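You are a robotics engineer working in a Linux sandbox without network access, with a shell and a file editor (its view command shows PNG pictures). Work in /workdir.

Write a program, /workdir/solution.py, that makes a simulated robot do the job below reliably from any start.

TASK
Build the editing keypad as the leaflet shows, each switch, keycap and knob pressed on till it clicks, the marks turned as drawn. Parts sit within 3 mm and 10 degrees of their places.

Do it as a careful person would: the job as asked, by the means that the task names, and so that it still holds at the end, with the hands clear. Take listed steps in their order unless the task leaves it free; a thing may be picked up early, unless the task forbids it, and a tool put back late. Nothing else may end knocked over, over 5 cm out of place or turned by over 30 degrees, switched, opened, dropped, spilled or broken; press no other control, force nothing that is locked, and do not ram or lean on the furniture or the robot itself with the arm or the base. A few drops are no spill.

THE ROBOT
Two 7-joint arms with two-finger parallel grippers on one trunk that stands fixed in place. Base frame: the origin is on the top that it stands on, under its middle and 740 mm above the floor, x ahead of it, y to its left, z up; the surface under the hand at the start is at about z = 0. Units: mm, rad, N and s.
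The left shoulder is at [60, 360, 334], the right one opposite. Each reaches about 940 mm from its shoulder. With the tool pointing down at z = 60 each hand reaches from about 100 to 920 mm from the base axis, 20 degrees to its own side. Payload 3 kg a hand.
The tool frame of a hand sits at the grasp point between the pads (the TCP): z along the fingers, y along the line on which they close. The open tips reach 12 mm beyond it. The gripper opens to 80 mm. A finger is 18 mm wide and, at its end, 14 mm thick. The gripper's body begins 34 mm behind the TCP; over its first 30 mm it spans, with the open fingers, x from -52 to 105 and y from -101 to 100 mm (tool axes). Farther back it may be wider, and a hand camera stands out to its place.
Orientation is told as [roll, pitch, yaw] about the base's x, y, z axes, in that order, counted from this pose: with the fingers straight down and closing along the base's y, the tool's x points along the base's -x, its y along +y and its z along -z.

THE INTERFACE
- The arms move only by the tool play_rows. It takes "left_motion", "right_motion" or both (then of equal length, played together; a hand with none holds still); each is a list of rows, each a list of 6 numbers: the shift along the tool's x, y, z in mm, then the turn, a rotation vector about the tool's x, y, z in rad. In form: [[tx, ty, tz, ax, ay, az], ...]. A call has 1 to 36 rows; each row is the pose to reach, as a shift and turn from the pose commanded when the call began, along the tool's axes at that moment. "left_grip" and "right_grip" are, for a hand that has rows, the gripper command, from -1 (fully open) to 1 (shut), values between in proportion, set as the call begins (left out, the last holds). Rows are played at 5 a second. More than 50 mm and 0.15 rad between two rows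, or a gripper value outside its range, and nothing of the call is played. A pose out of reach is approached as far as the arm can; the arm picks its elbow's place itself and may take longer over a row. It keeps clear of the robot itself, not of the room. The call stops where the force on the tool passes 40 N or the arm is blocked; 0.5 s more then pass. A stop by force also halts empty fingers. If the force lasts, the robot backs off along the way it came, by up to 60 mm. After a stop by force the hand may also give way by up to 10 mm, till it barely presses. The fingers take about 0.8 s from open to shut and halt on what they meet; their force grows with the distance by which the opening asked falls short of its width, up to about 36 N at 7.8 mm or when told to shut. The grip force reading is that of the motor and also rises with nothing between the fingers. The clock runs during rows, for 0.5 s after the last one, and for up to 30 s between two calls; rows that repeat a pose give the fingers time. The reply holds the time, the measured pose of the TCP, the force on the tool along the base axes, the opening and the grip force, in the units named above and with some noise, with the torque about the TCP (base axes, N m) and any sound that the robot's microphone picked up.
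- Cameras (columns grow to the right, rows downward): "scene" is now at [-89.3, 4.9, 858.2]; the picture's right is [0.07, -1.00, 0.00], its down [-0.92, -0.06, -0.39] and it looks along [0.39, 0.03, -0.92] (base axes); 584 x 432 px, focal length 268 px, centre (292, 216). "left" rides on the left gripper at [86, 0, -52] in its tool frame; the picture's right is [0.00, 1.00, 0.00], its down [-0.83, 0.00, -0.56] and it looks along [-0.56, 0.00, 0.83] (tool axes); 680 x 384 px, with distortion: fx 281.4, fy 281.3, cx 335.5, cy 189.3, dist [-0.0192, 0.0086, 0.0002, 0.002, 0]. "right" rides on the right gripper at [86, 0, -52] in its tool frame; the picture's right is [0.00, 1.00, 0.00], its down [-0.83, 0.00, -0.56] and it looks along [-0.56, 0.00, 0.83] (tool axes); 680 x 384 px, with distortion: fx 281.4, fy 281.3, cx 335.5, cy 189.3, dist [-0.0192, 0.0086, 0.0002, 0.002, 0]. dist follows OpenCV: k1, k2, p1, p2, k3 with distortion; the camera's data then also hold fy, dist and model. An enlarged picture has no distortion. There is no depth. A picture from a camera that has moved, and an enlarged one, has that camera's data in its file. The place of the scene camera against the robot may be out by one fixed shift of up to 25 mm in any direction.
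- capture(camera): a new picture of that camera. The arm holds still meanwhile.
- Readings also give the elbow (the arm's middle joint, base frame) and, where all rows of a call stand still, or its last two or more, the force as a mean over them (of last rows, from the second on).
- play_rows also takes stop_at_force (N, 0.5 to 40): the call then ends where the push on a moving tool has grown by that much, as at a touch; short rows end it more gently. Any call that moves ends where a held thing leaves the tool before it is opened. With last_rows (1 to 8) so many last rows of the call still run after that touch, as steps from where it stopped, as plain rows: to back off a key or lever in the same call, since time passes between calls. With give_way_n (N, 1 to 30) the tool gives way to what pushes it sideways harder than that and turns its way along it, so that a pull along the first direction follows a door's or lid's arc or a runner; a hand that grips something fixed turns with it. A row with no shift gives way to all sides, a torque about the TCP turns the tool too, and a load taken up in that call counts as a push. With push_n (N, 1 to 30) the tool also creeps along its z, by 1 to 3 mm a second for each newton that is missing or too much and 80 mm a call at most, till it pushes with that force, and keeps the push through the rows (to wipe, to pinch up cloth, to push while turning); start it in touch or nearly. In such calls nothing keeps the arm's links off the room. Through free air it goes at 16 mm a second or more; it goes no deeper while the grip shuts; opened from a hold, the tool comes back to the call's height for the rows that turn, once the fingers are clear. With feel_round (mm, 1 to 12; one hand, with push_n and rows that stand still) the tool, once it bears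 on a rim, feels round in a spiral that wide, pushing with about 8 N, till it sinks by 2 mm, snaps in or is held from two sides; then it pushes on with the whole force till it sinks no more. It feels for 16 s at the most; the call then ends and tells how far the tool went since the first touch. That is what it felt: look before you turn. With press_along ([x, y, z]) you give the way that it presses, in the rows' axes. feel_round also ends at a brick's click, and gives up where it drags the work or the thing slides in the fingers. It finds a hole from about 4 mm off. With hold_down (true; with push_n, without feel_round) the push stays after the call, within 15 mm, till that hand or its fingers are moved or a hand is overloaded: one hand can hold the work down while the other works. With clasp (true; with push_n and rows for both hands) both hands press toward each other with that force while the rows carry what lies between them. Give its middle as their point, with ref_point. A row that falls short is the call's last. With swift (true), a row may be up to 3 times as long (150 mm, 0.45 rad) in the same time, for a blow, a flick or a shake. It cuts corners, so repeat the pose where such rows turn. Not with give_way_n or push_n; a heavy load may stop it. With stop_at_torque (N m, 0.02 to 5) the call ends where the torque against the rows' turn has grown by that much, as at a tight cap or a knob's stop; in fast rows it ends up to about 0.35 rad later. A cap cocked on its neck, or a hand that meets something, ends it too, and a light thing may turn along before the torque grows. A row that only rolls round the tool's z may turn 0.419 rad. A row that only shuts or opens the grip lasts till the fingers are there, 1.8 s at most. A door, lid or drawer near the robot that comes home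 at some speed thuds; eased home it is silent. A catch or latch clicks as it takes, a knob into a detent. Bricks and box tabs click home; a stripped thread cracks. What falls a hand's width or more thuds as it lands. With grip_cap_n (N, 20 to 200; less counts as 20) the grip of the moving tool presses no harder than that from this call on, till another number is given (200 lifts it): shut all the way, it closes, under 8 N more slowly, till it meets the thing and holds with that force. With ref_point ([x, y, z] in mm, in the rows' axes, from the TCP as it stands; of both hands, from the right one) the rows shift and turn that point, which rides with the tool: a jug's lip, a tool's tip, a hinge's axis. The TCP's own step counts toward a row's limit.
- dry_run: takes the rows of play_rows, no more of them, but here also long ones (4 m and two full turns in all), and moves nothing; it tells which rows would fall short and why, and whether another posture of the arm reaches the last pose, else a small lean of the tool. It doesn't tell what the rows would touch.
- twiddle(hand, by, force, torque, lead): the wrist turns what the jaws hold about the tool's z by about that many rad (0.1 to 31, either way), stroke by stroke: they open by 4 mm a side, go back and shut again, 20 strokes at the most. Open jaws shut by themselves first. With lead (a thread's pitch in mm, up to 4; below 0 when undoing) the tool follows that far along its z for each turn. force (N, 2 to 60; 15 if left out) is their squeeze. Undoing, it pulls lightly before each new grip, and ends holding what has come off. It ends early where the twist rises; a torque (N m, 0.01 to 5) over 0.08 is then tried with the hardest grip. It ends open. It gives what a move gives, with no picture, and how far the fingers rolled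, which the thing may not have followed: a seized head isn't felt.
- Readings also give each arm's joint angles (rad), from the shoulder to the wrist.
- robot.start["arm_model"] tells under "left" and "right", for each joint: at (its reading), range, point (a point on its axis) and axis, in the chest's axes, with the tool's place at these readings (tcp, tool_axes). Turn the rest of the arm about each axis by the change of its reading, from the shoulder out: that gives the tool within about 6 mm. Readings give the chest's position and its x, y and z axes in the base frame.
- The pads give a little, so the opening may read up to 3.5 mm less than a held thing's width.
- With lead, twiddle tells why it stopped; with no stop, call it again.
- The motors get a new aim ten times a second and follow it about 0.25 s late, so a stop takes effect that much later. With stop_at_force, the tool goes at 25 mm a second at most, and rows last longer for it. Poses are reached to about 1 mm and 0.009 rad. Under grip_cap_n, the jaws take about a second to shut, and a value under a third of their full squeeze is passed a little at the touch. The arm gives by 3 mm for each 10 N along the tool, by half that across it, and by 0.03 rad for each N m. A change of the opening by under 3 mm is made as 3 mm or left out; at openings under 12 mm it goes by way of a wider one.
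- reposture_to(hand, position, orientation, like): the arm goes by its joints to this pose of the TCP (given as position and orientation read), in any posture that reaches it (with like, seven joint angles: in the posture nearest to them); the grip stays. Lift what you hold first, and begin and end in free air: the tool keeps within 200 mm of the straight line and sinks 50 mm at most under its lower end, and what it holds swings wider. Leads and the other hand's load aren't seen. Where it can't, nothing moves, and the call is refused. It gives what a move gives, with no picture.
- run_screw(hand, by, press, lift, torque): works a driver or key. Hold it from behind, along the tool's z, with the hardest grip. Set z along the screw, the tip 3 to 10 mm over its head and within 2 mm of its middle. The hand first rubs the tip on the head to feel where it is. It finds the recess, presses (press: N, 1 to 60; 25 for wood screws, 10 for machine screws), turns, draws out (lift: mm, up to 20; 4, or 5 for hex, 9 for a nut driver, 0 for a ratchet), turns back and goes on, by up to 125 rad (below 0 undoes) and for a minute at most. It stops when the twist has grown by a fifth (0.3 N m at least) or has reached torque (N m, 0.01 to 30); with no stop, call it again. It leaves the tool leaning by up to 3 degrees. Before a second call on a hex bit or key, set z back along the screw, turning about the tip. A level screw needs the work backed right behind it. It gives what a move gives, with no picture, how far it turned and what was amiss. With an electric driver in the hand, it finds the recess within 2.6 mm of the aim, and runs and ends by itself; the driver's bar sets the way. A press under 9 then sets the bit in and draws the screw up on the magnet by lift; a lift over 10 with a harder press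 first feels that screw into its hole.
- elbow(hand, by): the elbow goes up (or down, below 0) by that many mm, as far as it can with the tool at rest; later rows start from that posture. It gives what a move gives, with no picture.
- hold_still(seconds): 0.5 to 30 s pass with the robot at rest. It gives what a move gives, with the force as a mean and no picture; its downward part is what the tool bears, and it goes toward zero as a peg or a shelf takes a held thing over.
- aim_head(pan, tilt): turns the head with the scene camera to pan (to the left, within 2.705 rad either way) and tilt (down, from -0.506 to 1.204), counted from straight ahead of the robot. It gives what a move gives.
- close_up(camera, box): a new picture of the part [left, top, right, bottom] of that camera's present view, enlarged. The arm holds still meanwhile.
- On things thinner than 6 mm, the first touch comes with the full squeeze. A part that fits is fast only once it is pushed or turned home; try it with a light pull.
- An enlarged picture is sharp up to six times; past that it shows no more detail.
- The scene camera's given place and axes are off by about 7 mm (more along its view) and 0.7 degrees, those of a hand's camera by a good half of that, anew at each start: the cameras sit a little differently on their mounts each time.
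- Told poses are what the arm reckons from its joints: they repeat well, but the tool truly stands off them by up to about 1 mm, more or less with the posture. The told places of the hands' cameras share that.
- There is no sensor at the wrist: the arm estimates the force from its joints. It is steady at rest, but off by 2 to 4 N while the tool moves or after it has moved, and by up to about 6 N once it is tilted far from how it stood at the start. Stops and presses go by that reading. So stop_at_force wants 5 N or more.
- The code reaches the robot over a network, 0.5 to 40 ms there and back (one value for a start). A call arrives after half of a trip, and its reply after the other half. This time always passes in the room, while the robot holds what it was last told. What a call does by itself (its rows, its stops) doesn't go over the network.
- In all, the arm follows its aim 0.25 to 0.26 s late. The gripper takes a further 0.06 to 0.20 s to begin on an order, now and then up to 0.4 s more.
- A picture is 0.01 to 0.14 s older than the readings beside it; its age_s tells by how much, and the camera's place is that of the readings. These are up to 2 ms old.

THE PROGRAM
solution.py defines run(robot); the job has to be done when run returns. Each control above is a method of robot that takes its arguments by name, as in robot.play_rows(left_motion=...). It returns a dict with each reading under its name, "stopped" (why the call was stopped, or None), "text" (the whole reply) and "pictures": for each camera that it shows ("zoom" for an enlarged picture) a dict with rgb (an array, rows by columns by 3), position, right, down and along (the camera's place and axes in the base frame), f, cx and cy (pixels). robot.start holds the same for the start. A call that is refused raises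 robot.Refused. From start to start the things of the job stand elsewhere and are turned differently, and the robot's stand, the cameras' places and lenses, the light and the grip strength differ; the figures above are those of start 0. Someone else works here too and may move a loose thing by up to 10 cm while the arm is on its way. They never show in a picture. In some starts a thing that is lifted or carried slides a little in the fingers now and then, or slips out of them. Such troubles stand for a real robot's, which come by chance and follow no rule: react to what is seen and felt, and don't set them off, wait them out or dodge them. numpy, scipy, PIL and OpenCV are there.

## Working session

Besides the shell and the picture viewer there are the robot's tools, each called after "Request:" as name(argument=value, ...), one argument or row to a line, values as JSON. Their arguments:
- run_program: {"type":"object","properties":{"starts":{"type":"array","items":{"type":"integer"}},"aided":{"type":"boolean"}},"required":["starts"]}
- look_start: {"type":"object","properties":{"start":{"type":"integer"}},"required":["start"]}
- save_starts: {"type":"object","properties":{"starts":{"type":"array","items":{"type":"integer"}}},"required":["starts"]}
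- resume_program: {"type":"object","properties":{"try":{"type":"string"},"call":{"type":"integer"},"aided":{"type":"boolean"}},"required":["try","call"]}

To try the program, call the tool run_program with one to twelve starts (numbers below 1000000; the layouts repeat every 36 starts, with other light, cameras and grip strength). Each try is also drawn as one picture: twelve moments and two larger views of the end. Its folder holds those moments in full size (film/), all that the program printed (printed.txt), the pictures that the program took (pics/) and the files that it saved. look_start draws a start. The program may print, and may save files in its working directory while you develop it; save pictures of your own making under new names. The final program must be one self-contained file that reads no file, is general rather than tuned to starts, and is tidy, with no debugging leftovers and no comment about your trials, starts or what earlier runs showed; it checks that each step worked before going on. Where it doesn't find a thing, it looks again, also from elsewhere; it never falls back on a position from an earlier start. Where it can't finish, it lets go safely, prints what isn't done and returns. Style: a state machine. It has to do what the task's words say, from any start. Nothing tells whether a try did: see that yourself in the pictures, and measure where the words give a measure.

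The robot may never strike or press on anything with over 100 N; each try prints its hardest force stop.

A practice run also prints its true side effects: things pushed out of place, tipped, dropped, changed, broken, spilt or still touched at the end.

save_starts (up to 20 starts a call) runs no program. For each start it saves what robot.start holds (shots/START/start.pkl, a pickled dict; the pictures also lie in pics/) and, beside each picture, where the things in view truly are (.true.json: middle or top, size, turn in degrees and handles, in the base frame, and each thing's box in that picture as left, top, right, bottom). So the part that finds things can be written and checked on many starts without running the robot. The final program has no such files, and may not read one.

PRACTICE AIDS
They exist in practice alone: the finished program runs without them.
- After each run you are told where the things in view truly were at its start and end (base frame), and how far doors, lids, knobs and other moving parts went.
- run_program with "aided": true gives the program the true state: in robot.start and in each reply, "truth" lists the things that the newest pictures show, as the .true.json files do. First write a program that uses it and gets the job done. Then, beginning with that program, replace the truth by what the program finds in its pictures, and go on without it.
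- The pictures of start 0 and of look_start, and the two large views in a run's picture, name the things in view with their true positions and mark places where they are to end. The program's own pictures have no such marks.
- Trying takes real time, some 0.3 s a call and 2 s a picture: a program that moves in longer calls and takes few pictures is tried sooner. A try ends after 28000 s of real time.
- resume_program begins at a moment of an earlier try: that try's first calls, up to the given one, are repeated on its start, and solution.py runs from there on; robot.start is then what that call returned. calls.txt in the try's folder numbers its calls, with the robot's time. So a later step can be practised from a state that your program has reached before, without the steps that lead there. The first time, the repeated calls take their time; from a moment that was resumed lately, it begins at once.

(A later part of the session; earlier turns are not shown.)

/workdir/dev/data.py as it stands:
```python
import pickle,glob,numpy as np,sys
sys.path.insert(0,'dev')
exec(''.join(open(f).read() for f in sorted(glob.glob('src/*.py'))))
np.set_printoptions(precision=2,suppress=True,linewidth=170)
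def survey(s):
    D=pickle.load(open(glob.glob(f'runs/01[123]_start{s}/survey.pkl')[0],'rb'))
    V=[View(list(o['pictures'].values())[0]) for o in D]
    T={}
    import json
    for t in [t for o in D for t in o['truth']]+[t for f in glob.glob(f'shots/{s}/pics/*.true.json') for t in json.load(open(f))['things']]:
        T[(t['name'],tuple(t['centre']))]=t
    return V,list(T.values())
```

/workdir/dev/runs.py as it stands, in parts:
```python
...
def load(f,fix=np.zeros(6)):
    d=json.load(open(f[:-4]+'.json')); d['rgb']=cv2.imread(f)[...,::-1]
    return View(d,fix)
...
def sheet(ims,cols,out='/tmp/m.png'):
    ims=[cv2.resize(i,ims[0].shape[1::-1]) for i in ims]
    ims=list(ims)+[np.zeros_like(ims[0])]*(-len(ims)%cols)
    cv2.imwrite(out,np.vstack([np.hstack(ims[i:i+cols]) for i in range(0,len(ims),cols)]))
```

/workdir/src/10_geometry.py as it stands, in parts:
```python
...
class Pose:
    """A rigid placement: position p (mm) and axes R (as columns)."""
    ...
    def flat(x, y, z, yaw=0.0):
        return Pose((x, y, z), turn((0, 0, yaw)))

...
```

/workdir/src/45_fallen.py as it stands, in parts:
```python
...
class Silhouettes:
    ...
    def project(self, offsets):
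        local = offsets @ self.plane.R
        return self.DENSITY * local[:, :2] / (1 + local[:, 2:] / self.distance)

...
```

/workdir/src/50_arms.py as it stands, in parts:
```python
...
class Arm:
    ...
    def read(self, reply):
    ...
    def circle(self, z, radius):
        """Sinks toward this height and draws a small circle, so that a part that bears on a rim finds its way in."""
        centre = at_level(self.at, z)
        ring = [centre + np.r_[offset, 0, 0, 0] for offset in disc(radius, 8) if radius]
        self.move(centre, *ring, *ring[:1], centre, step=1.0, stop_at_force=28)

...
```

Request:
run_program(
  starts=[146,156,115,116,117,119,121,122,125,126,148,159],
)

```text
start 146: the program ran to its end; ended at 996 s after 924 calls; force stops 2, the hardest at 40 N; side effects: none; picture: runs/033_start146/film.png
truly, at the start (base frame, mm): keypad case middle [329.0, 152.0, 19.0], turned 86.0 degrees; white keycap middle [257.0, -172.0, 5.0], turned -77.0 degrees; yellow keycap middle [172.0, 199.0, 5.0], turned -103.0 degrees; red keycap middle [461.0, 26.0, 5.0], turned -65.0 degrees; blue keycap middle [147.0, 280.0, 5.0], turned 129.0 degrees; pink keycap middle [135.0, 41.0, 5.0], turned -161.0 degrees; orange keycap middle [159.0, -63.0, 5.0], turned -70.0 degrees; knurled knob middle [280.0, 306.0, 9.0], turned -56.0 degrees; knurled knob middle [209.0, -170.0, 9.0], turned 169.0 degrees; leaflet middle [606.0, 179.0, 133.0], turned -90.0 degrees
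truly, at the end (base frame, mm): keypad case middle [331.0, 154.0, 19.0], turned 86.0 degrees; white keycap middle [305.0, 83.0, 36.0], turned 86.0 degrees; green keycap middle [306.0, 108.0, 36.0], turned 86.0 degrees; black keycap middle [310.0, 158.0, 36.0], turned 176.0 degrees; purple keycap middle [312.0, 183.0, 36.0], turned 86.0 degrees; red keycap middle [349.0, 80.0, 36.0], turned 176.0 degrees; blue keycap middle [350.0, 105.0, 36.0], turned 86.0 degrees; key switch middle [312.0, 183.0, 27.0], turned 86.0 degrees; pink keycap middle [352.0, 130.0, 36.0], turned -95.0 degrees; orange keycap middle [354.0, 155.0, 36.0], turned -94.0 degrees; knurled knob middle [314.0, 222.0, 35.0], turned 97.0 degrees; knurled knob middle [358.0, 219.0, 35.0], turned 164.0 degrees
The keypad is built.

start 156: the program ran to its end; ended at 1377 s after 1281 calls; force stops 0; side effects: none; picture: runs/033_start156/film.png
truly, at the start (base frame, mm): keypad case middle [139.0, 194.0, 19.0], turned -111.0 degrees; purple keycap middle [186.0, -162.0, 5.0], turned 115.0 degrees; pink keycap middle [36.0, -117.0, 5.0], turned -104.0 degrees; orange keycap middle [5.0, 90.0, 5.0], turned 42.0 degrees; knurled knob middle [296.0, 235.0, 9.0], turned -18.0 degrees; knurled knob middle [349.0, 190.0, 9.0], turned -149.0 degrees; leaflet middle [497.0, 145.0, 133.0], turned -90.0 degrees
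truly, at the end (base frame, mm): keypad case middle [210.0, 149.0, 19.0], turned -126.0 degrees; white keycap middle [399.0, -160.0, 5.0], turned -37.0 degrees; key switch middle [235.0, 221.0, 27.0], turned 54.0 degrees; yellow keycap middle [240.0, 155.0, 36.0], turned 53.0 degrees; key switch middle [270.0, 195.0, 27.0], turned -36.0 degrees; black keycap middle [226.0, 134.0, 36.0], turned -126.0 degrees; key switch middle [255.0, 175.0, 27.0], turned -126.0 degrees; blue keycap middle [220.0, 201.0, 36.0], turned -36.0 degrees; key switch middle [240.0, 155.0, 27.0], turned -126.0 degrees; key switch middle [226.0, 134.0, 27.0], turned 54.0 degrees; orange keycap middle [5.0, 90.0, 5.0], turned 42.0 degrees; knurled knob middle [296.0, 235.0, 9.0], turned -18.0 degrees; knurled knob middle [349.0, 190.0, 9.0], turned -149.0 degrees
Not done: white keycap, purple keycap, pink keycap, orange keycap, knob 1, knob 2

start 115: the program ran to its end; ended at 1588 s after 1434 calls; force stops 0; side effects: none; picture: runs/033_start115/film.png
truly, at the start (base frame, mm): keypad case middle [228.0, 258.0, 19.0], turned -112.0 degrees; green keycap middle [538.0, -72.0, 5.0], turned 160.0 degrees; key switch middle [462.0, 165.0, 8.0], turned 138.0 degrees; purple keycap middle [62.0, 125.0, 5.0], turned 167.0 degrees; key switch middle [461.0, 398.0, 8.0], turned 79.0 degrees; key switch middle [419.0, 495.0, 8.0], turned -133.0 degrees; key switch middle [420.0, 456.0, 8.0], turned -164.0 degrees; orange keycap middle [202.0, -172.0, 5.0], turned 168.0 degrees; knurled knob middle [316.0, 95.0, 9.0], turned 80.0 degrees; knurled knob middle [351.0, -42.0, 9.0], turned 29.0 degrees; leaflet middle [604.0, 185.0, 133.0], turned -89.0 degrees
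truly, at the end (base frame, mm): keypad case middle [269.0, 227.0, 19.0], turned -120.0 degrees; key switch middle [273.0, 192.0, 27.0], turned -120.0 degrees; white keycap middle [324.0, 279.0, 36.0], turned -120.0 degrees; key switch middle [324.0, 279.0, 27.0], turned 150.0 degrees; key switch middle [286.0, 214.0, 27.0], turned 60.0 degrees; yellow keycap middle [298.0, 235.0, 36.0], turned -120.0 degrees; black keycap middle [286.0, 214.0, 36.0], turned 60.0 degrees; key switch middle [311.0, 257.0, 27.0], turned -30.0 degrees; purple keycap middle [273.0, 192.0, 36.0], turned -120.0 degrees; key switch middle [298.0, 235.0, 27.0], turned 150.0 degrees; blue keycap middle [273.0, 279.0, 36.0], turned 60.0 degrees; pink keycap middle [260.0, 258.0, 36.0], turned -120.0 degrees; orange keycap middle [248.0, 236.0, 36.0], turned 150.0 degrees; knurled knob middle [253.0, 159.0, 35.0], turned 81.0 degrees; knurled knob middle [215.0, 181.0, 35.0], turned 29.0 degrees
The keypad is built.

start 116: the program ran to its end; ended at 924 s after 870 calls; force stops 1, the hardest at 40 N; side effects: none; picture: runs/033_start116/film.png
truly, at the start (base frame, mm): keypad case middle [187.0, -74.0, 19.0], turned -23.0 degrees; key switch middle [415.0, 290.0, 8.0], turned 4.0 degrees; green keycap middle [356.0, -36.0, 5.0], turned -171.0 degrees; yellow keycap middle [322.0, -288.0, 5.0], turned 151.0 degrees; purple keycap middle [337.0, -197.0, 5.0], turned 87.0 degrees; key switch middle [448.0, 197.0, 8.0], turned -68.0 degrees; key switch middle [345.0, 40.0, 8.0], turned -89.0 degrees; orange keycap middle [470.0, -5.0, 5.0], turned 172.0 degrees; knurled knob middle [318.0, 102.0, 9.0], turned 60.0 degrees; knurled knob middle [59.0, -219.0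, 9.0], turned -28.0 degrees; leaflet middle [599.0, 61.0, 133.0], turned -92.0 degrees
truly, at the end (base frame, mm): keypad case middle [214.0, -89.0, 19.0], turned -23.0 degrees; key switch middle [202.0, -61.0, 27.0], turned -23.0 degrees; yellow keycap middle [202.0, -61.0, 36.0], turned 157.0 degrees; black keycap middle [225.0, -70.0, 36.0], turned -23.0 degrees; purple keycap middle [248.0, -80.0, 36.0], turned -23.0 degrees; key switch middle [225.0, -70.0, 27.0], turned -113.0 degrees; key switch middle [248.0, -80.0, 27.0], turned 67.0 degrees; pink keycap middle [185.0, -101.0, 36.0], turned -24.0 degrees; orange keycap middle [207.0, -111.0, 36.0], turned 157.0 degrees; knurled knob middle [284.0, -96.0, 35.0], turned 50.0 degrees; knurled knob middle [266.0, -136.0, 35.0], turned -28.0 degrees
The keypad is built.

start 117: the program ran to its end; ended at 831 s after 818 calls; force stops 1, the hardest at 40 N; side effects: none; picture: runs/033_start117/film.png
truly, at the start (base frame, mm): keypad case middle [291.0, 54.0, 19.0], turned -96.0 degrees; white keycap middle [250.0, -207.0, 5.0], turned 109.0 degrees; green keycap middle [461.0, 59.0, 5.0], turned 10.0 degrees; key switch middle [375.0, 183.0, 8.0], turned -109.0 degrees; yellow keycap middle [391.0, 87.0, 5.0], turned -92.0 degrees; black keycap middle [280.0, -155.0, 5.0], turned 126.0 degrees; key switch middle [494.0, 282.0, 8.0], turned -1.0 degrees; purple keycap middle [254.0, -73.0, 5.0], turned -109.0 degrees; key switch middle [408.0, 134.0, 8.0], turned -154.0 degrees; red keycap middle [106.0, 89.0, 5.0], turned -21.0 degrees; blue keycap middle [344.0, -168.0, 5.0], turned -37.0 degrees; key switch middle [385.0, 233.0, 8.0], turned 159.0 degrees; pink keycap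 middle [503.0, -205.0, 5.0], turned -116.0 degrees; key switch middle [328.0, 195.0, 8.0], turned -168.0 degrees; orange keycap middle [383.0, -118.0, 5.0], turned 93.0 degrees; knurled knob middle [242.0, 341.0, 9.0], turned -49.0 degrees
truly, at the end (base frame, mm): keypad case middle [289.0, 57.0, 19.0], turned -96.0 degrees; white keycap middle [317.0, 126.0, 36.0], turned -96.0 degrees; green keycap middle [314.0, 101.0, 36.0], turned -96.0 degrees; yellow keycap middle [312.0, 77.0, 36.0], turned -96.0 degrees; key switch middle [307.0, 27.0, 27.0], turned -6.0 degrees; black keycap middle [309.0, 52.0, 36.0], turned 84.0 degrees; purple keycap middle [307.0, 27.0, 36.0], turned -96.0 degrees; red keycap middle [273.0, 131.0, 36.0], turned 84.0 degrees; blue keycap middle [271.0, 106.0, 36.0], turned -6.0 degrees; key switch middle [309.0, 52.0, 27.0], turned 174.0 degrees; pink keycap middle [268.0, 81.0, 36.0], turned -96.0 degrees; key switch middle [312.0, 77.0, 27.0], turned 174.0 degrees; orange keycap middle [266.0, 56.0, 36.0], turned 84.0 degrees; knurled knob middle [259.0, -8.0, 35.0], turned 6.0 degrees; knurled knob middle [303.0, -12.0, 35.0], turned 113.0 degrees
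The keypad is built.

start 119: the program ran to its end; ended at 1340 s after 841 calls; force stops 3, the hardest at 40 N; side effects: none; picture: runs/033_start119/film.png
truly, at the start (base frame, mm): keypad case middle [188.0, -76.0, 19.0], turned 88.0 degrees; white keycap middle [450.0, -158.0, 5.0], turned -7.0 degrees; yellow keycap middle [427.0, 22.0, 5.0], turned -109.0 degrees; black keycap middle [397.0, -220.0, 5.0], turned 111.0 degrees; key switch middle [433.0, 134.0, 8.0], turned -15.0 degrees; red keycap middle [506.0, -221.0, 5.0], turned 162.0 degrees; blue keycap middle [416.0, -259.0, 5.0], turned -108.0 degrees; pink keycap middle [463.0, -93.0, 5.0], turned -20.0 degrees; orange keycap middle [73.0, -183.0, 5.0], turned -59.0 degrees; knurled knob middle [382.0, -12.0, 9.0], turned -120.0 degrees; knurled knob middle [240.0, -260.0, 9.0], turned -4.0 degrees; leaflet middle [606.0, 27.0, 133.0], turned -90.0 degrees
truly, at the end (base frame, mm): keypad case middle [184.0, 21.0, 19.0], turned 70.0 degrees; key switch middle [198.0, -8.0, 27.0], turned -110.0 degrees; key switch middle [157.0, 7.0, 27.0], turned -110.0 degrees; green keycap middle [275.0, 84.0, 5.0], turned 58.0 degrees; key switch middle [340.0, 141.0, 8.0], turned 159.0 degrees; key switch middle [181.0, -55.0, 27.0], turned -20.0 degrees; key switch middle [150.0, 266.0, 8.0], turned 24.0 degrees; key switch middle [207.0, 16.0, 27.0], turned -20.0 degrees; orange keycap middle [73.0, -183.0, 5.0], turned -59.0 degrees; knurled knob middle [382.0, -12.0, 9.0], turned -120.0 degrees; knurled knob middle [240.0, -260.0, 9.0], turned -4.0 degrees
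Not done: switch 1, switch 2, white keycap, green keycap, yellow keycap, black keycap, purple keycap, red keycap, blue keycap, pink keycap, orange keycap, knob 1, knob 2

start 121: the program ran to its end; ended at 1122 s after 972 calls; force stops 0; side effects: none; picture: runs/033_start121/film.png
truly, at the start (base frame, mm): keypad case middle [216.0, 152.0, 19.0], turned -82.0 degrees; white keycap middle [98.0, -171.0, 5.0], turned -150.0 degrees; green keycap middle [405.0, -142.0, 5.0], turned 167.0 degrees; black keycap middle [141.0, -118.0, 5.0], turned 36.0 degrees; purple keycap middle [377.0, 81.0, 5.0], turned 116.0 degrees; blue keycap middle [206.0, -108.0, 5.0], turned -125.0 degrees; key switch middle [415.0, 253.0, 8.0], turned -70.0 degrees; pink keycap middle [33.0, -184.0, 5.0], turned -176.0 degrees; knurled knob middle [312.0, 198.0, 9.0], turned 178.0 degrees; knurled knob middle [106.0, -18.0, 9.0], turned -20.0 degrees; leaflet middle [545.0, 263.0, 133.0], turned -92.0 degrees
truly, at the end (base frame, mm): keypad case middle [235.0, 139.0, 19.0], turned -90.0 degrees; key switch middle [256.0, 161.0, 27.0], turned 90.0 degrees; white keycap middle [256.0, 211.0, 36.0], turned -91.0 degrees; key switch middle [256.0, 186.0, 27.0], turned 0.0 degrees; green keycap middle [256.0, 186.0, 36.0], turned -90.0 degrees; key switch middle [212.0, 161.0, 27.0], turned 180.0 degrees; yellow keycap middle [256.0, 161.0, 36.0], turned 90.0 degrees; key switch middle [212.0, 136.0, 27.0], turned 180.0 degrees; black keycap middle [256.0, 136.0, 36.0], turned 89.0 degrees; key switch middle [256.0, 211.0, 27.0], turned 90.0 degrees; purple keycap middle [255.0, 111.0, 36.0], turned -90.0 degrees; key switch middle [212.0, 211.0, 27.0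], turned -90.0 degrees; red keycap middle [212.0, 211.0, 36.0], turned -91.0 degrees; key switch middle [256.0, 136.0, 27.0], turned -91.0 degrees; blue keycap middle [212.0, 186.0, 36.0], turned -90.0 degrees; key switch middle [255.0, 111.0, 27.0], turned -1.0 degrees
The keypad is built.

start 122: the program ran to its end; ended at 1089 s after 1165 calls; force stops 1, the hardest at 40 N; side effects: none; picture: runs/033_start122/film.png
truly, at the start (base frame, mm): keypad case middle [340.0, 118.0, 19.0], turned -168.0 degrees; white keycap middle [317.0, -88.0, 5.0], turned -27.0 degrees; green keycap middle [426.0, -115.0, 5.0], turned -132.0 degrees; yellow keycap middle [261.0, -168.0, 5.0], turned -157.0 degrees; black keycap middle [414.0, -34.0, 5.0], turned 71.0 degrees; purple keycap middle [269.0, 4.0, 5.0], turned -162.0 degrees; red keycap middle [252.0, -222.0, 5.0], turned 169.0 degrees; key switch middle [138.0, 87.0, 8.0], turned 55.0 degrees; blue keycap middle [211.0, -31.0, 5.0], turned 178.0 degrees; key switch middle [88.0, 236.0, 8.0], turned -139.0 degrees; pink keycap middle [267.0, -79.0, 5.0], turned -14.0 degrees; orange keycap middle [360.0, -289.0, 5.0], turned 131.0 degrees; knurled knob middle [249.0, 246.0, 9.0], turned -17.0 degrees; knurled knob middle [366.0, -100.0, 9.0], turned -134.0 degrees; leaflet middle [576.0, 84.0, 133.0], turned -92.0 degrees
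truly, at the end (base frame, mm): keypad case middle [336.0, 120.0, 19.0], turned -170.0 degrees; white keycap middle [411.0, 111.0, 36.0], turned -170.0 degrees; green keycap middle [386.0, 107.0, 36.0], turned -170.0 degrees; key switch middle [312.0, 95.0, 27.0], turned -170.0 degrees; yellow keycap middle [362.0, 103.0, 36.0], turned -170.0 degrees; black keycap middle [337.0, 99.0, 36.0], turned 100.0 degrees; purple keycap middle [312.0, 95.0, 36.0], turned -170.0 degrees; red keycap middle [404.0, 155.0, 36.0], turned -170.0 degrees; blue keycap middle [379.0, 150.0, 36.0], turned -171.0 degrees; key switch middle [330.0, 142.0, 27.0], turned -170.0 degrees; pink keycap middle [354.0, 146.0, 36.0], turned 10.0 degrees; orange keycap middle [330.0, 142.0, 36.0], turned 100.0 degrees; knurled knob middle [266.0, 131.0, 35.0], turned -6.0 degrees; knurled knob middle [274.0, 88.0, 35.0], turned -139.0 degrees
The keypad is built.

start 125: the program ran to its end; ended at 823 s after 805 calls; force stops 0; side effects: none; picture: runs/033_start125/film.png
truly, at the start (base frame, mm): keypad case middle [225.0, 112.0, 19.0], turned -86.0 degrees; key switch middle [68.0, 164.0, 8.0], turned -168.0 degrees; green keycap middle [324.0, -85.0, 5.0], turned -147.0 degrees; yellow keycap middle [301.0, -136.0, 5.0], turned -69.0 degrees; key switch middle [437.0, 131.0, 8.0], turned -104.0 degrees; black keycap middle [464.0, -65.0, 5.0], turned -9.0 degrees; purple keycap middle [339.0, 53.0, 5.0], turned -171.0 degrees; key switch middle [516.0, 401.0, 8.0], turned 93.0 degrees; red keycap middle [430.0, 40.0, 5.0], turned 64.0 degrees; blue keycap middle [207.0, -226.0, 5.0], turned 88.0 degrees; key switch middle [420.0, 407.0, 8.0], turned -83.0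 degrees; pink keycap middle [385.0, -106.0, 5.0], turned 93.0 degrees; orange keycap middle [298.0, -213.0, 5.0], turned 8.0 degrees; knurled knob middle [185.0, 330.0, 9.0], turned -135.0 degrees; knurled knob middle [346.0, -147.0, 9.0], turned -96.0 degrees; leaflet middle [595.0, 90.0, 133.0], turned -89.0 degrees
truly, at the end (base frame, mm): keypad case middle [230.0, 107.0, 19.0], turned -87.0 degrees; white keycap middle [247.0, 181.0, 36.0], turned -86.0 degrees; key switch middle [248.0, 156.0, 27.0], turned -177.0 degrees; green keycap middle [248.0, 156.0, 36.0], turned -87.0 degrees; key switch middle [250.0, 131.0, 27.0], turned 3.0 degrees; yellow keycap middle [250.0, 131.0, 36.0], turned -87.0 degrees; key switch middle [203.0, 178.0, 27.0], turned 4.0 degrees; black keycap middle [251.0, 106.0, 36.0], turned 94.0 degrees; key switch middle [247.0, 181.0, 27.0], turned 94.0 degrees; purple keycap middle [253.0, 81.0, 36.0], turned -86.0 degrees; red keycap middle [203.0, 178.0, 36.0], turned 4.0 degrees; key switch middle [251.0, 106.0, 27.0], turned 3.0 degrees; blue keycap middle [204.0, 153.0, 36.0], turned 4.0 degrees; pink keycap middle [206.0, 128.0, 36.0], turned 94.0 degrees; key switch middle [253.0, 81.0, 27.0], turned -87.0 degrees; orange keycap middle [207.0, 103.0, 36.0], turned 3.0 degrees
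The keypad is built.

start 126: the program ran to its end; ended at 25 s after 20 calls; force stops 1, the hardest at 46 N; side effects: none; picture: runs/033_start126/film.png
truly, at the start (base frame, mm): keypad case middle [152.0, 163.0, 19.0], turned 9.0 degrees; white keycap middle [309.0, 233.0, 5.0], turned 112.0 degrees; key switch middle [456.0, 356.0, 8.0], turned 81.0 degrees; green keycap middle [436.0, 240.0, 5.0], turned 18.0 degrees; yellow keycap middle [221.0, 30.0, 5.0], turned 90.0 degrees; key switch middle [282.0, 84.0, 8.0], turned 81.0 degrees; black keycap middle [399.0, 112.0, 5.0], turned -173.0 degrees; purple keycap middle [319.0, 110.0, 5.0], turned -143.0 degrees; key switch middle [498.0, 432.0, 8.0], turned 32.0 degrees; red keycap middle [322.0, -14.0, 5.0], turned 2.0 degrees; blue keycap middle [360.0, 225.0, 5.0], turned -146.0 degrees; pink keycap middle [259.0, 21.0, 5.0], turned -174.0 degrees; orange keycap middle [148.0, -113.0, 5.0], turned 1.0 degrees; knurled knob middle [249.0, -64.0, 9.0], turned 35.0 degrees; leaflet middle [586.0, 98.0, 133.0], turned -92.0 degrees
truly, at the end (base frame, mm): keypad case middle [146.0, 170.0, 19.0], turned 13.0 degrees; key switch middle [241.0, 299.0, 8.0], turned -127.0 degrees; key switch middle [456.0, 356.0, 8.0], turned 81.0 degrees; green keycap middle [369.0, 280.0, 5.0], turned -43.0 degrees; key switch middle [202.0, 104.0, 8.0], turned 46.0 degrees; yellow keycap middle [163.0, 67.0, 5.0], turned 135.0 degrees; key switch middle [220.0, 122.0, 8.0], turned 45.0 degrees; black keycap middle [281.0, 186.0, 5.0], turned 137.0 degrees; purple keycap middle [258.0, 162.0, 5.0], turned -134.0 degrees; key switch middle [498.0, 432.0, 8.0], turned 32.0 degrees; red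 keycap middle [178.0, 81.0, 5.0], turned -45.0 degrees; pink keycap middle [165.0, 94.0, 5.0], turned 135.0 degrees; key switch middle [270.0, 173.0, 8.0], turned 136.0 degrees; orange keycap middle [148.0, -113.0, 5.0], turned 1.0 degrees
The robot refused a call: row 1 steps farther than a row can; nothing moved
Not done: switch 1, switch 2, switch 3, switch 4, switch 5, switch 6, switch 7, switch 8, switch 9, white keycap, green keycap, yellow keycap, black keycap, purple keycap, red keycap, blue keycap, pink keycap, orange keycap, knob 1, knob 2

start 148: the program ran to its end; ended at 957 s after 873 calls; force stops 0; side effects: none; picture: runs/033_start148/film.png
truly, at the start (base frame, mm): keypad case middle [299.0, 189.0, 19.0], turned -93.0 degrees; yellow keycap middle [442.0, 288.0, 5.0], turned 3.0 degrees; key switch middle [427.0, 128.0, 8.0], turned 46.0 degrees; blue keycap middle [456.0, 60.0, 5.0], turned 14.0 degrees; pink keycap middle [426.0, 185.0, 5.0], turned 169.0 degrees; knurled knob middle [502.0, -61.0, 9.0], turned 119.0 degrees; leaflet middle [591.0, 232.0, 133.0], turned -88.0 degrees
truly, at the end (base frame, mm): keypad case middle [294.0, 176.0, 19.0], turned -93.0 degrees; yellow keycap middle [317.0, 197.0, 36.0], turned 87.0 degrees; key switch middle [314.0, 147.0, 27.0], turned -94.0 degrees; black keycap middle [315.0, 172.0, 36.0], turned 177.0 degrees; purple keycap middle [314.0, 147.0, 36.0], turned -93.0 degrees; key switch middle [315.0, 172.0, 27.0], turned -2.0 degrees; key switch middle [317.0, 197.0, 27.0], turned -3.0 degrees; pink keycap middle [273.0, 199.0, 36.0], turned 87.0 degrees; orange keycap middle [271.0, 175.0, 36.0], turned -3.0 degrees; knurled knob middle [268.0, 111.0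, 35.0], turned 140.0 degrees; knurled knob middle [312.0, 108.0, 35.0], turned 116.0 degrees; leaflet middle [591.0, 232.0, 133.0], turned -88.0 degrees
The keypad is built.

start 159: the program ran to its end; ended at 996 s after 923 calls; force stops 2, the hardest at 40 N; side effects: none; picture: runs/033_start159/film.png
truly, at the start (base frame, mm): keypad case middle [302.0, 64.0, 19.0], turned -105.0 degrees; white keycap middle [396.0, -256.0, 5.0], turned 31.0 degrees; green keycap middle [109.0, -50.0, 5.0], turned -80.0 degrees; yellow keycap middle [212.0, -169.0, 5.0], turned -57.0 degrees; black keycap middle [161.0, -85.0, 5.0], turned 158.0 degrees; purple keycap middle [232.0, -249.0, 5.0], turned 30.0 degrees; key switch middle [27.0, 171.0, 8.0], turned -47.0 degrees; red keycap middle [417.0, -150.0, 5.0], turned 160.0 degrees; blue keycap middle [196.0, 48.0, 5.0], turned 115.0 degrees; pink keycap middle [171.0, -268.0, 5.0], turned 55.0 degrees; orange keycap middle [305.0, -231.0, 5.0], turned -117.0 degrees; knurled knob middle [441.0, 280.0, 9.0], turned -120.0 degrees; knurled knob middle [252.0, -80.0, 9.0], turned -136.0 degrees; leaflet middle [547.0, 36.0, 133.0], turned -88.0 degrees
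truly, at the end (base frame, mm): keypad case middle [298.0, 60.0, 19.0], turned -105.0 degrees; key switch middle [330.0, 100.0, 27.0], turned 165.0 degrees; white keycap middle [337.0, 124.0, 36.0], turned -105.0 degrees; key switch middle [311.0, 28.0, 27.0], turned 165.0 degrees; green keycap middle [330.0, 100.0, 36.0], turned -105.0 degrees; key switch middle [317.0, 52.0, 27.0], turned -15.0 degrees; yellow keycap middle [324.0, 76.0, 36.0], turned -105.0 degrees; key switch middle [275.0, 63.0, 27.0], turned -105.0 degrees; black keycap middle [317.0, 52.0, 36.0], turned 165.0 degrees; key switch middle [295.0, 136.0, 27.0], turned -15.0 degrees; purple keycap middle [311.0, 28.0, 36.0], turned -105.0 degrees; key switch middle [288.0, 111.0, 27.0], turned -15.0 degrees; red keycap middle [295.0, 136.0, 36.0], turned 75.0 degrees; key switch middle [281.0, 87.0, 27.0], turned -105.0 degrees; blue keycap middle [288.0, 111.0, 36.0], turned 75.0 degrees; key switch middle [324.0, 76.0, 27.0], turned 75.0 degrees
The keypad is built.
```

```bash
cd /workdir && cat runs/033_start126/log.txt | cut -c1-400; cat runs/033_start126/calls.txt | cut -c1-220; cat runs/033_start126/printed.txt
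```

```text
clear_view 0.00
find_case 8.60
   . right 18.70 stopped in row 12 (right hand): the force on the tool passed its limit at 46 N (the readings are from after the stop); the commanded pose is now the measured one None [169.7 155.8 127.9] [-1.3  0.8 -0.6] 80.00
finish 18.70
   ASTRAY [ 0.4  -2.4   2.5  -0.02 -0.01  0.  ] [ 1.04 -0.09 -0.12  2.57 -0.    0.64  0.93] {'stopped': None, "right joints allow a turn about the tool's z of": [1.047, -4.538], 'stops so far': '1, the hardest at 46 N'}
1 1.2 s play_rows
2 2.9 s play_rows
3 5.7 s reposture_to
4 7.2 s aim_head
5 7.2 s capture
6 8.6 s reposture_to
7 8.6 s capture
8 9.4 s close_up
9 12.8 s reposture_to
10 12.9 s dry_run
11 15.8 s play_rows
12 15.8 s capture
13 15.9 s dry_run
14 18.7 s play_rows
15 18.7 s dry_run
16 18.7 s dry_run
17 20.7 s play_rows
18 21.6 s reposture_to
19 24.9 s reposture_to
The robot refused a call: row 1 steps farther than a row can; nothing moved
Not done: switch 1, switch 2, switch 3, switch 4, switch 5, switch 6, switch 7, switch 8, switch 9, white keycap, green keycap, yellow keycap, black keycap, purple keycap, red keycap, blue keycap, pink keycap, orange keycap, knob 1, knob 2
```

View /workdir/runs/033_start126/film.png

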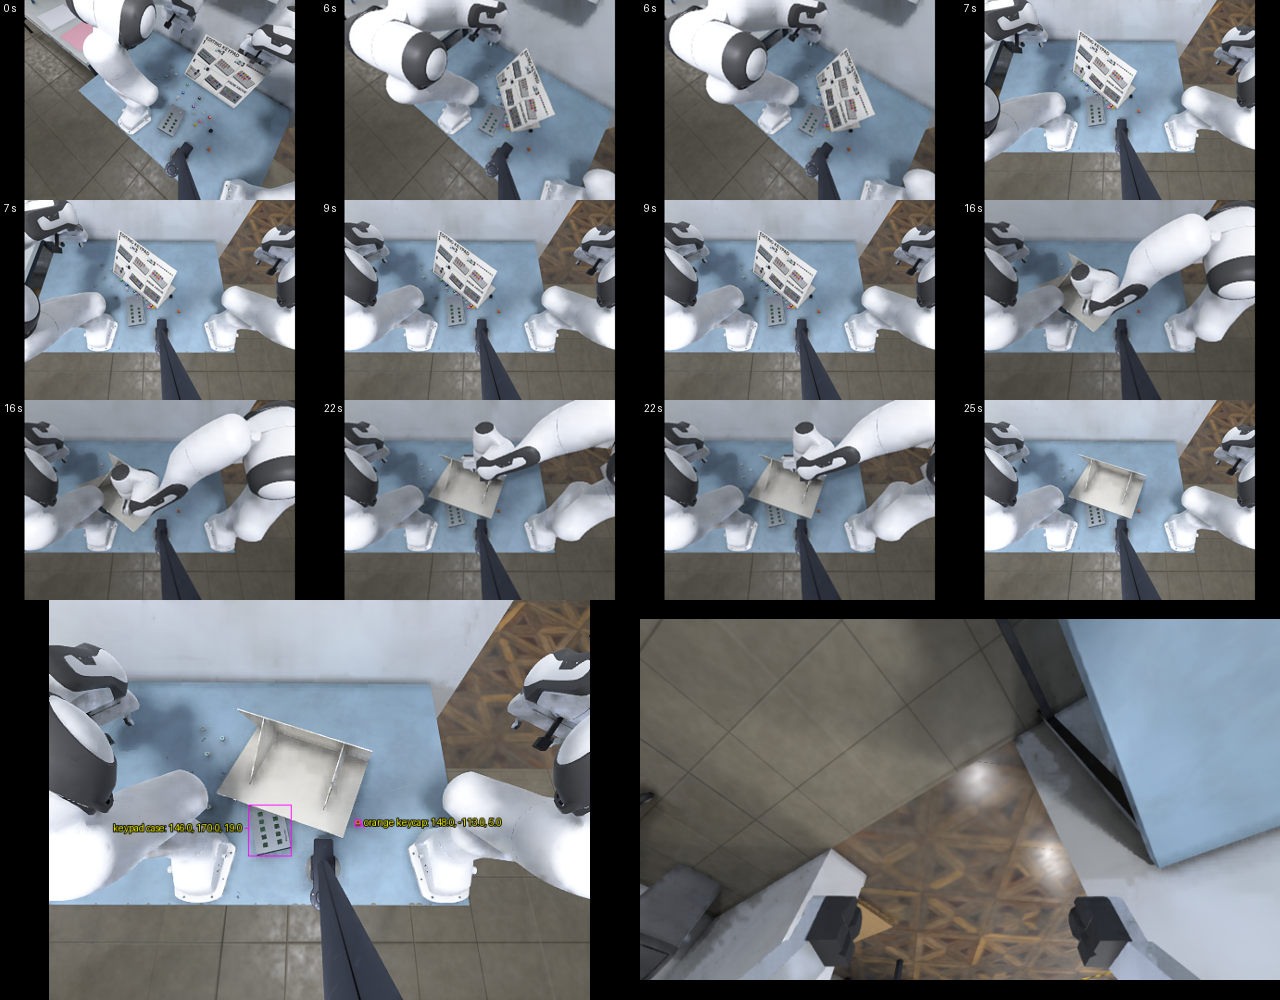

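```bash
cd /workdir && ls runs/033_start126/pics | head; python - <<'EOF'
import json,glob,numpy as np,re
seen={}
for d in sorted(glob.glob('runs/*_start*'))+sorted(glob.glob('shots/*')):
    s=int(re.findall(r'\d+',d)[-1])
    try:
        r=[]
        for side in('left','right'):
            j=json.load(open(glob.glob(f'{d}/pics/000_{side}.json')[0]))
            R=np.array([j['right'],j['down'],j['along']]).T
            # tool axes from camera axes
            C=np.array([[0,1,0],[-.83,0,-.56],[-.56,0,.83]]).T
            T=R@np.linalg.inv(C); p=np.array(j['position'])-T@np.array([86,0,-52])
            r+=[*p.round(), round(float(np.arctan2(-T[0,1],T[1,1])),2)]
        seen.setdefault(s,r)
    except Exception as e: pass
for s in sorted(seen,key=lambda s:(s%36,s)):
    if s%36 in (18,12,11): print(s%36,s,seen[s] and [float(v) for v in seen[s]])
A=np.array(list(seen.values())); print(len(A),A.min(0),A.max(0))
EOF
```

```text
000_left.json
000_left.png
000_right.json
000_right.png
000_scene.json
000_scene.png
006_scene.json
006_scene.png
008_scene.json
008_scene.png
11 11 [484.0, 23.0, 254.0, -0.0, 386.0, -409.0, 341.0, -0.0]
11 119 [485.0, -21.0, 319.0, -0.0, 469.0, -379.0, 268.0, -0.0]
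12 12 [433.0, 220.0, 296.0, 0.0, 544.0, -130.0, 289.0, 0.0]
12 84 [421.0, 241.0, 337.0, -0.0, 539.0, -150.0, 296.0, -0.0]
12 120 [370.0, 178.0, 313.0, 0.0, 545.0, -124.0, 336.0, -0.0]
12 156 [484.0, 281.0, 267.0, -0.0, 549.0, -104.0, 306.0, -0.0]
18 18 [503.0, 446.0, 253.0, 0.0, 527.0, -75.0, 335.0, -0.0]
18 54 [540.0, 400.0, 254.0, -0.0, 485.0, -19.0, 261.0, 0.0]
18 90 [539.0, 384.0, 258.0, -0.0, 613.0, -19.0, 340.0, -0.0]
18 126 [524.0, 451.0, 313.0, 0.0, 665.0, -2.0, 252.0, -0.0]
69 [ 370.  -34.  247.    0.  375. -471.  246.    0.] [626. 467. 352.   0. 665.  -2. 354.   0.]
```

View /workdir/runs/033_start126/pics/000_scene.png

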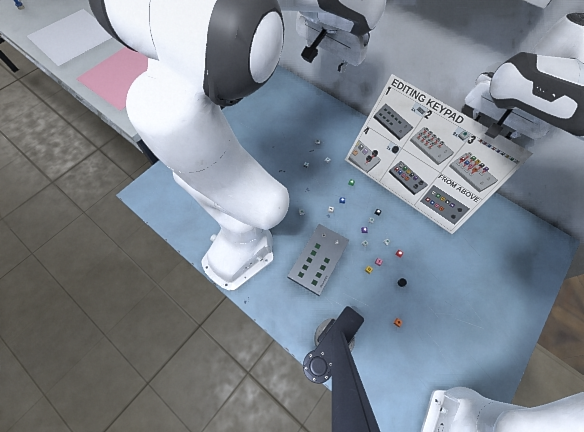

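```bash
cd /workdir && python - <<'EOF'
import cv2,numpy as np,json
a=cv2.imread('runs/033_start126/pics/000_scene.png')[40:240,340:584]
a=cv2.resize(a,None,fx=2.4,fy=2.4,interpolation=cv2.INTER_CUBIC)
b=cv2.imread('runs/033_start126/pics/000_right.png')
b=cv2.copyMakeBorder(b,0,a.shape[0]-b.shape[0],0,0,0)
cv2.imwrite('/tmp/m.png',np.hstack([a,b]))
for s in (0,18,12):
    for t in json.load(open(f'shots/{s}/pics/000_scene.true.json')) if False else []: pass
import glob
print(glob.glob('shots/18/*/*')[:8])
EOF
python - <<'EOF'
import json,glob
for s in (0,18,12,3):
    f=glob.glob(f'/workdir/shots/{s}/**/*scene*.true.json',recursive=True)[0]
    d=json.load(open(f)); d=d if isinstance(d,list) else d.get('things',d)
    print([t for t in d if 'leaflet' in str(t)])
EOF
```

```text
['shots/18/pics/000_scene.png', 'shots/18/pics/000_left.json', 'shots/18/pics/000_left.png', 'shots/18/pics/000_scene.json', 'shots/18/pics/000_scene.true.json', 'shots/18/pics/000_right.true.json', 'shots/18/pics/000_right.png', 'shots/18/pics/000_left.true.json']
[{'name': 'leaflet', 'centre': [601.0, 106.0, 133.0], 'size': [420.0, 193.0, 265.0], 'yaw': -92.0, 'tilt': 0, 'foot_top_z': [0.0, 265.0], 'box': [218, 65, 351, 161]}]
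[{'name': 'leaflet', 'centre': [586.0, 98.0, 133.0], 'size': [420.0, 193.0, 265.0], 'yaw': -92.0, 'tilt': 0, 'foot_top_z': [0.0, 265.0], 'box': [333, 77, 480, 206]}]
[{'name': 'leaflet', 'centre': [497.0, 145.0, 133.0], 'size': [420.0, 193.0, 265.0], 'yaw': -90.0, 'tilt': 0, 'foot_top_z': [0.0, 265.0], 'box': [245, 70, 390, 178]}]
[{'name': 'leaflet', 'centre': [583.0, 157.0, 133.0], 'size': [420.0, 193.0, 265.0], 'yaw': -87.0, 'tilt': 0, 'foot_top_z': [0.0, 265.0], 'box': [241, 76, 380, 176]}]
```

View /tmp/m.png

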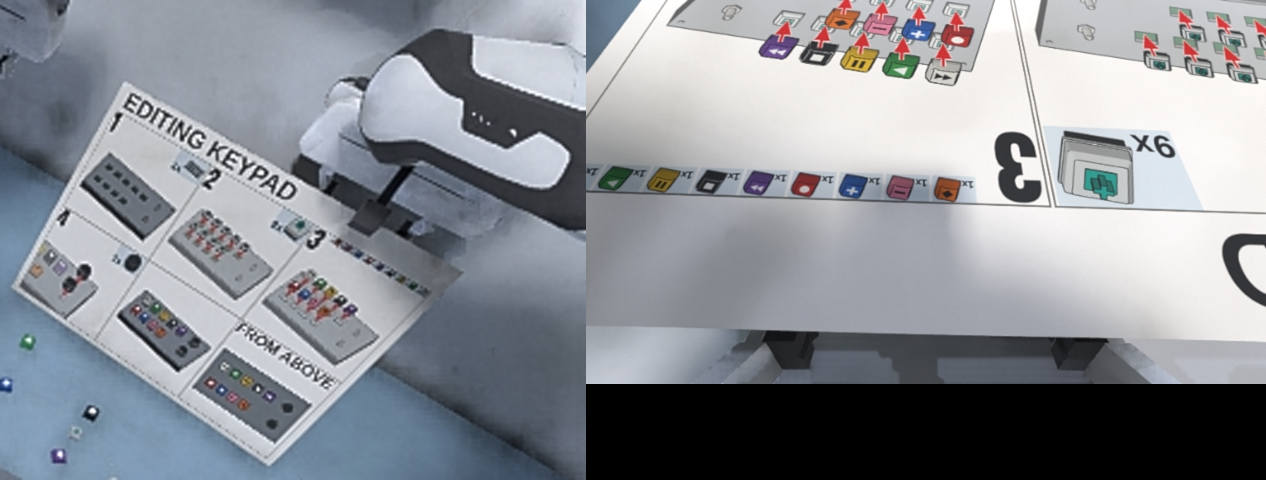

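```bash
cd /workdir && cat > /tmp/t.py <<'EOF'
exec(open('/workdir/dev/runs.py').read())
ims=[]
for f,(x,y,yaw) in (('runs/033_start126/pics/000_right.png',(586,98,-2)),('runs/029_start90/pics/000_right.png',(586,98,-2)),('runs/033_start156/pics/000_left.png',(497,145,0)),('runs/033_start126/pics/000_scene.png',(586,98,-2))):
    v=load(f); im=v.image[...,::-1].astype(np.uint8).copy()
    P=Pose.flat(x,y,0,np.radians(yaw))@Pose((-96.5,0,0))
    for d,c in ((192,(0,0,255)),(170,(0,200,0)),(150,(255,0,0))):
        rim=np.array([(0,1,0),(0,-1,0),(1,-1,1),(1,1,1)])*(d,210,265)
        for k in range(4):
            pts=P(np.linspace(rim[k-1],rim[k],120))
            ok=(pts-v.camera.p)@v.camera.R[:,2]>20
            for p in v.project(pts[ok]):
                if abs(p).max()<2000: cv2.circle(im,tuple(np.round(p).astype(int)),1,c,-1)
    if 'scene' in f: im=im[40:240,280:584]
    ims.append(im)
sheet(ims,2)
EOF
python /tmp/t.py; grep -n -A28 "^def find_leaflet" src/40_finding.py
```

```text
139:def find_leaflet(view):
140-    """The pose of the leaflet: the board whose foot and lower sides best part white paper from its surroundings."""
141-    slope = np.array([LEAFLET_DEPTH, 0, LEAFLET_HEIGHT]) / np.hypot(LEAFLET_DEPTH, LEAFLET_HEIGHT)
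142-    foot = [np.array([0, y, 0]) for y in np.linspace(-200, 200, 15)]
143-    sides = [up * slope + (0, side * LEAFLET_HALF, 0) for side in (-1, 1) for up in np.linspace(10, 130, 7)]
144-    inward = 6 * np.array([slope] * len(foot) + [(0, -np.sign(point[1]), 0) for point in sides])
145-    white = np.log(cv2.GaussianBlur(view.image.min(2), (0, 0), 0.7) + 10)
146-    places = np.mgrid[280:720:6, -300:500:8, 0:1].reshape(3, -1).T
147-    best = (0.1, None)
148-    for yaw in np.radians(np.arange(-12, 13, 2.0)):
149-        inner, outer = (view.sample(view.project(places[:, None] + Pose.flat(0, 0, 0, yaw)(foot + sides + k * inward)),
150-                                    white) for k in (1, -1))
151-        scores = np.clip(inner - outer, -0.1, 0.3).mean(1)
152-        if scores.max() > best[0]:
153-            best = (scores.max(), Pose.flat(*places[scores.argmax()], yaw))
154-    if best[1] is None:
155-        return None
156-    return fit([view], LEAFLET, best[1], np.array([10, 10, 1e-3, 1e-5, 1e-5, 0.05]), (8, 5))[0]
157-
158-
159-def guess_case(view, centre, half, count=3):
160-    """Likely poses of the case: where the picture is busy at its rim and slots, and plain between them."""
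161-    density, margin = 0.6, 125
162-    image, seen = view.flatten(Pose((*centre[:2], PLATE_Z + 2)), np.add(half, margin), density)
163-    logs = cv2.GaussianBlur(np.log(image + 25), (0, 0), 1.0)
164-    slope = np.sqrt(sum(cv2.Sobel(logs, -1, *way, scale=0.125) ** 2 for way in ((1, 0), (0, 1))).sum(2))
165-    busy = np.where(seen, np.clip(slope / 0.06, 0.2, 1), 0.4).astype(np.float32)
166-    size = round(margin * density)
167-    grid = np.stack([*np.meshgrid(*[np.arange(-size, size + 1) / density] * 2), np.zeros((2 * size + 1,) * 2)], -1)
```

View /tmp/m.png

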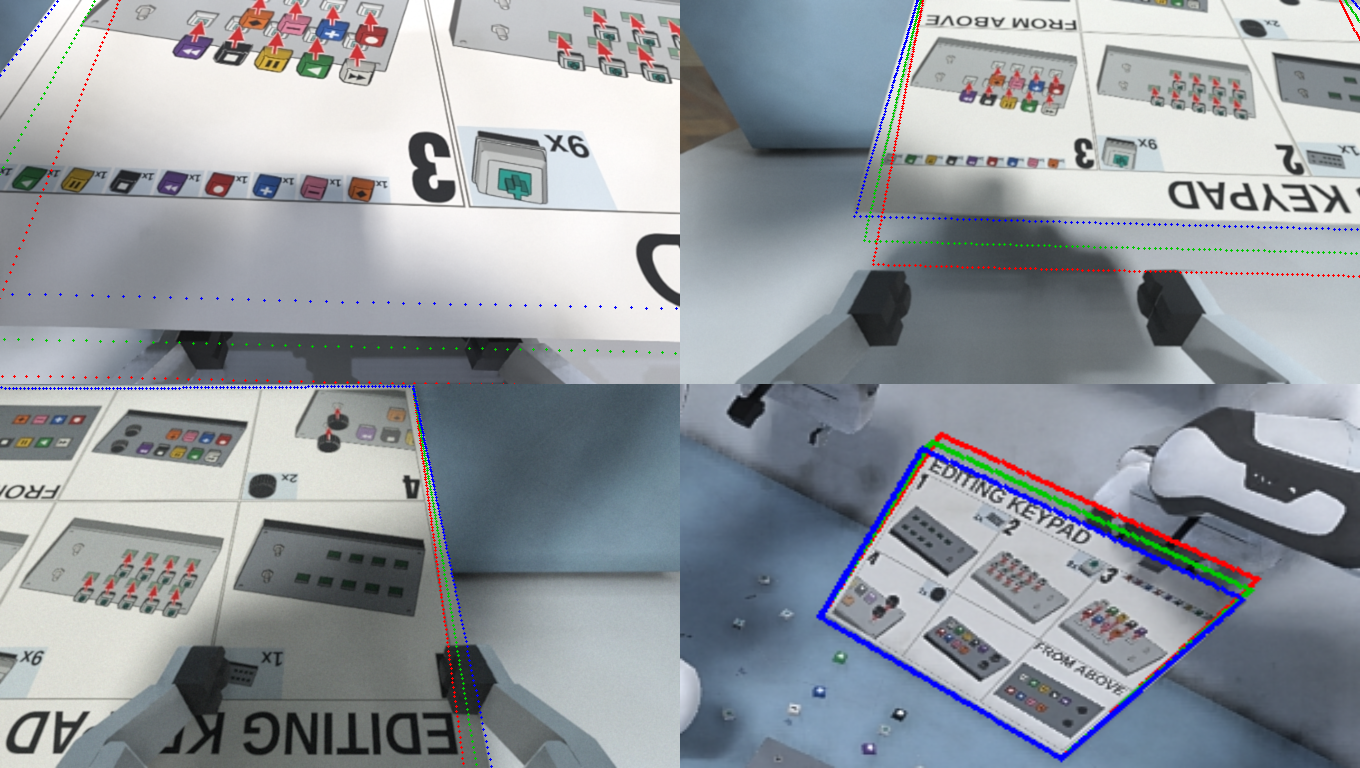

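```bash
cd /workdir && python dev/brief.py 'runs/033_start156' odd | cut -c1-260 | tail -22; python dev/brief.py 'runs/033_start119' odd | cut -c1-260; grep -n "LEAFLET" src/*.py | cut -c1-60
```

```text
996 r whit(399,-159)>Non z0.1 w17.1
1012 r whit(399,-159)>Non z-0.3 w17.1
1029 r whit(399,-159)>Non z0.2 w17.1
1046 r whit(399,-159)>Non z0.3 w17.1
1064 r whit(399,-159)>Non z0.0 w17.1
1081 r whit(400,-160)>Non z-0.3 w17.1
1098 r whit(400,-160)>Non z-0.3 w17.1
1115 r whit(399,-160)>Non z-0.1 w17.1
1132 r whit(399,-160)>Non z0.0 w17.1
1149 r whit(400,-160)>Non z0.1 w17.1
1166 r whit(399,-160)>Non z0.4 w17.1
1183 r whit(399,-160)>Non z0.2 w17.1
1200 r whit(400,-160)>Non z0.1 w17.1
1217 r whit(400,-160)>Non z0.2 w17.1
1235 r whit(400,-160)>Non z0.0 w17.1
1252 r whit(399,-160)>Non z0.0 w17.1
1268 r whit(400,-160)>Non z0.2 w17.1
1286 r whit(400,-160)>Non z0.2 w17.1
1303 r whit(400,-159)>Non z-0.4 w17.1
1320 r whit(399,-160)>Non z0.1 w17.1
1337 r whit(399,-159)>Non z-0.4 w17.1
1354 r whit(399,-160)>Non z-0.2 w17.1 <finish> end 1370.50
== runs/033_start119
 <find_case> <find_case> <survey>
94 x5 r case(153,76)>Non <slide> z-0.2 w49.8
154 r swit(270,202)>s3 z1.0 w14.5 <ASIDE>
254 r swit(308,-191)>s4 z-0.5 w14.6 h-0.2,-0.1/1.0 <!!> T2.7 H-0.1* a0.8/1.0
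292 r swit(434,133)>s5 z-0.3 w14.6 h0.4,-0.1/1.0 T3.1 <!!> H-0.3* a0.2/1.0
370 r swit(292,300)>s7 z-0.3 w14.5 h-0.4,0.1/1.0 T2.9 <!!> H0.0* a0.3/0.9
489 r swit(112,206,-0.3)>Non z-0.2 w14.6
528 r swit(340,139)>Non z0.1 w14.5
570 r swit(342,140)>Non z-0.2 w14.5
603 r swit(342,140)>Non z-0.4 w14.6
638 r swit(340,138)>Non z0.3 w14.5
674 r swit(340,138)>Non z-0.3 w14.6
704 r swit(341,139)>Non z-0.1 w14.5
735 r swit(340,139)>Non z0.0 w14.6
768 r swit(340,139)>Non z0.0 w14.6
804 r swit(340,139)>Non z0.0 w14.5
839 r swit(341,140)>Non z-0.2 w14.5
874 r swit(341,141)>Non z-0.3 w14.5
910 r swit(340,138)>Non z0.0 w14.5
945 r swit(341,140)>Non z0.2 w14.5
981 r swit(340,140)>Non z0.1 w14.5
1024 x3 r swit(340,139)>Non z0.0 w14.5
1063 r swit(341,139)>Non z-0.3 w14.6
1098 r swit(340,141)>Non z-0.1 w14.6
1133 r swit(340,141)>Non z0.2 w14.5
1164 r swit(341,141)>Non z-0.3 w14.6
1195 r swit(340,140)>Non z-0.2 w14.6
1229 r swit(340,140)>Non z-0.4 w14.5
1264 r swit(340,140)>Non z0.2 w14.6
1299 r swit(341,140)>Non z-0.3 w14.6 <finish> end 1332.80
src/20_kit.py:114:LEAFLET_HALF, LEAFLET_DEPTH, LEAFLET_HEIGH
src/20_kit.py:115:LEAFLET_RIM = np.array([(0, 1, 0), (0, -1,
src/20_kit.py:116:LEAFLET = Shape([], [(LEAFLET_RIM, LIGHTER
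src/20_kit.py:117:LEAFLET_BODY = Solid((rectangle(0, LEAFLET
src/20_kit.py:118:                     (rectangle(LEAFLET_DE
src/40_finding.py:141:    slope = np.array([LEAFLET_DEPTH, 0
src/40_finding.py:143:    sides = [up * slope + (0, side * L
src/40_finding.py:156:    return fit([view], LEAFLET, best[1
src/60_bench.py:32:        return self.leaflet.p[0] + LEAFLE
src/60_bench.py:40:        return self.keypad() + [(LEAFLET_
src/60_bench.py:142:            gaps.append(LEAFLET_BODY.gap
src/60_bench.py:175:            gaps.append(LEAFLET_BODY.gap
```

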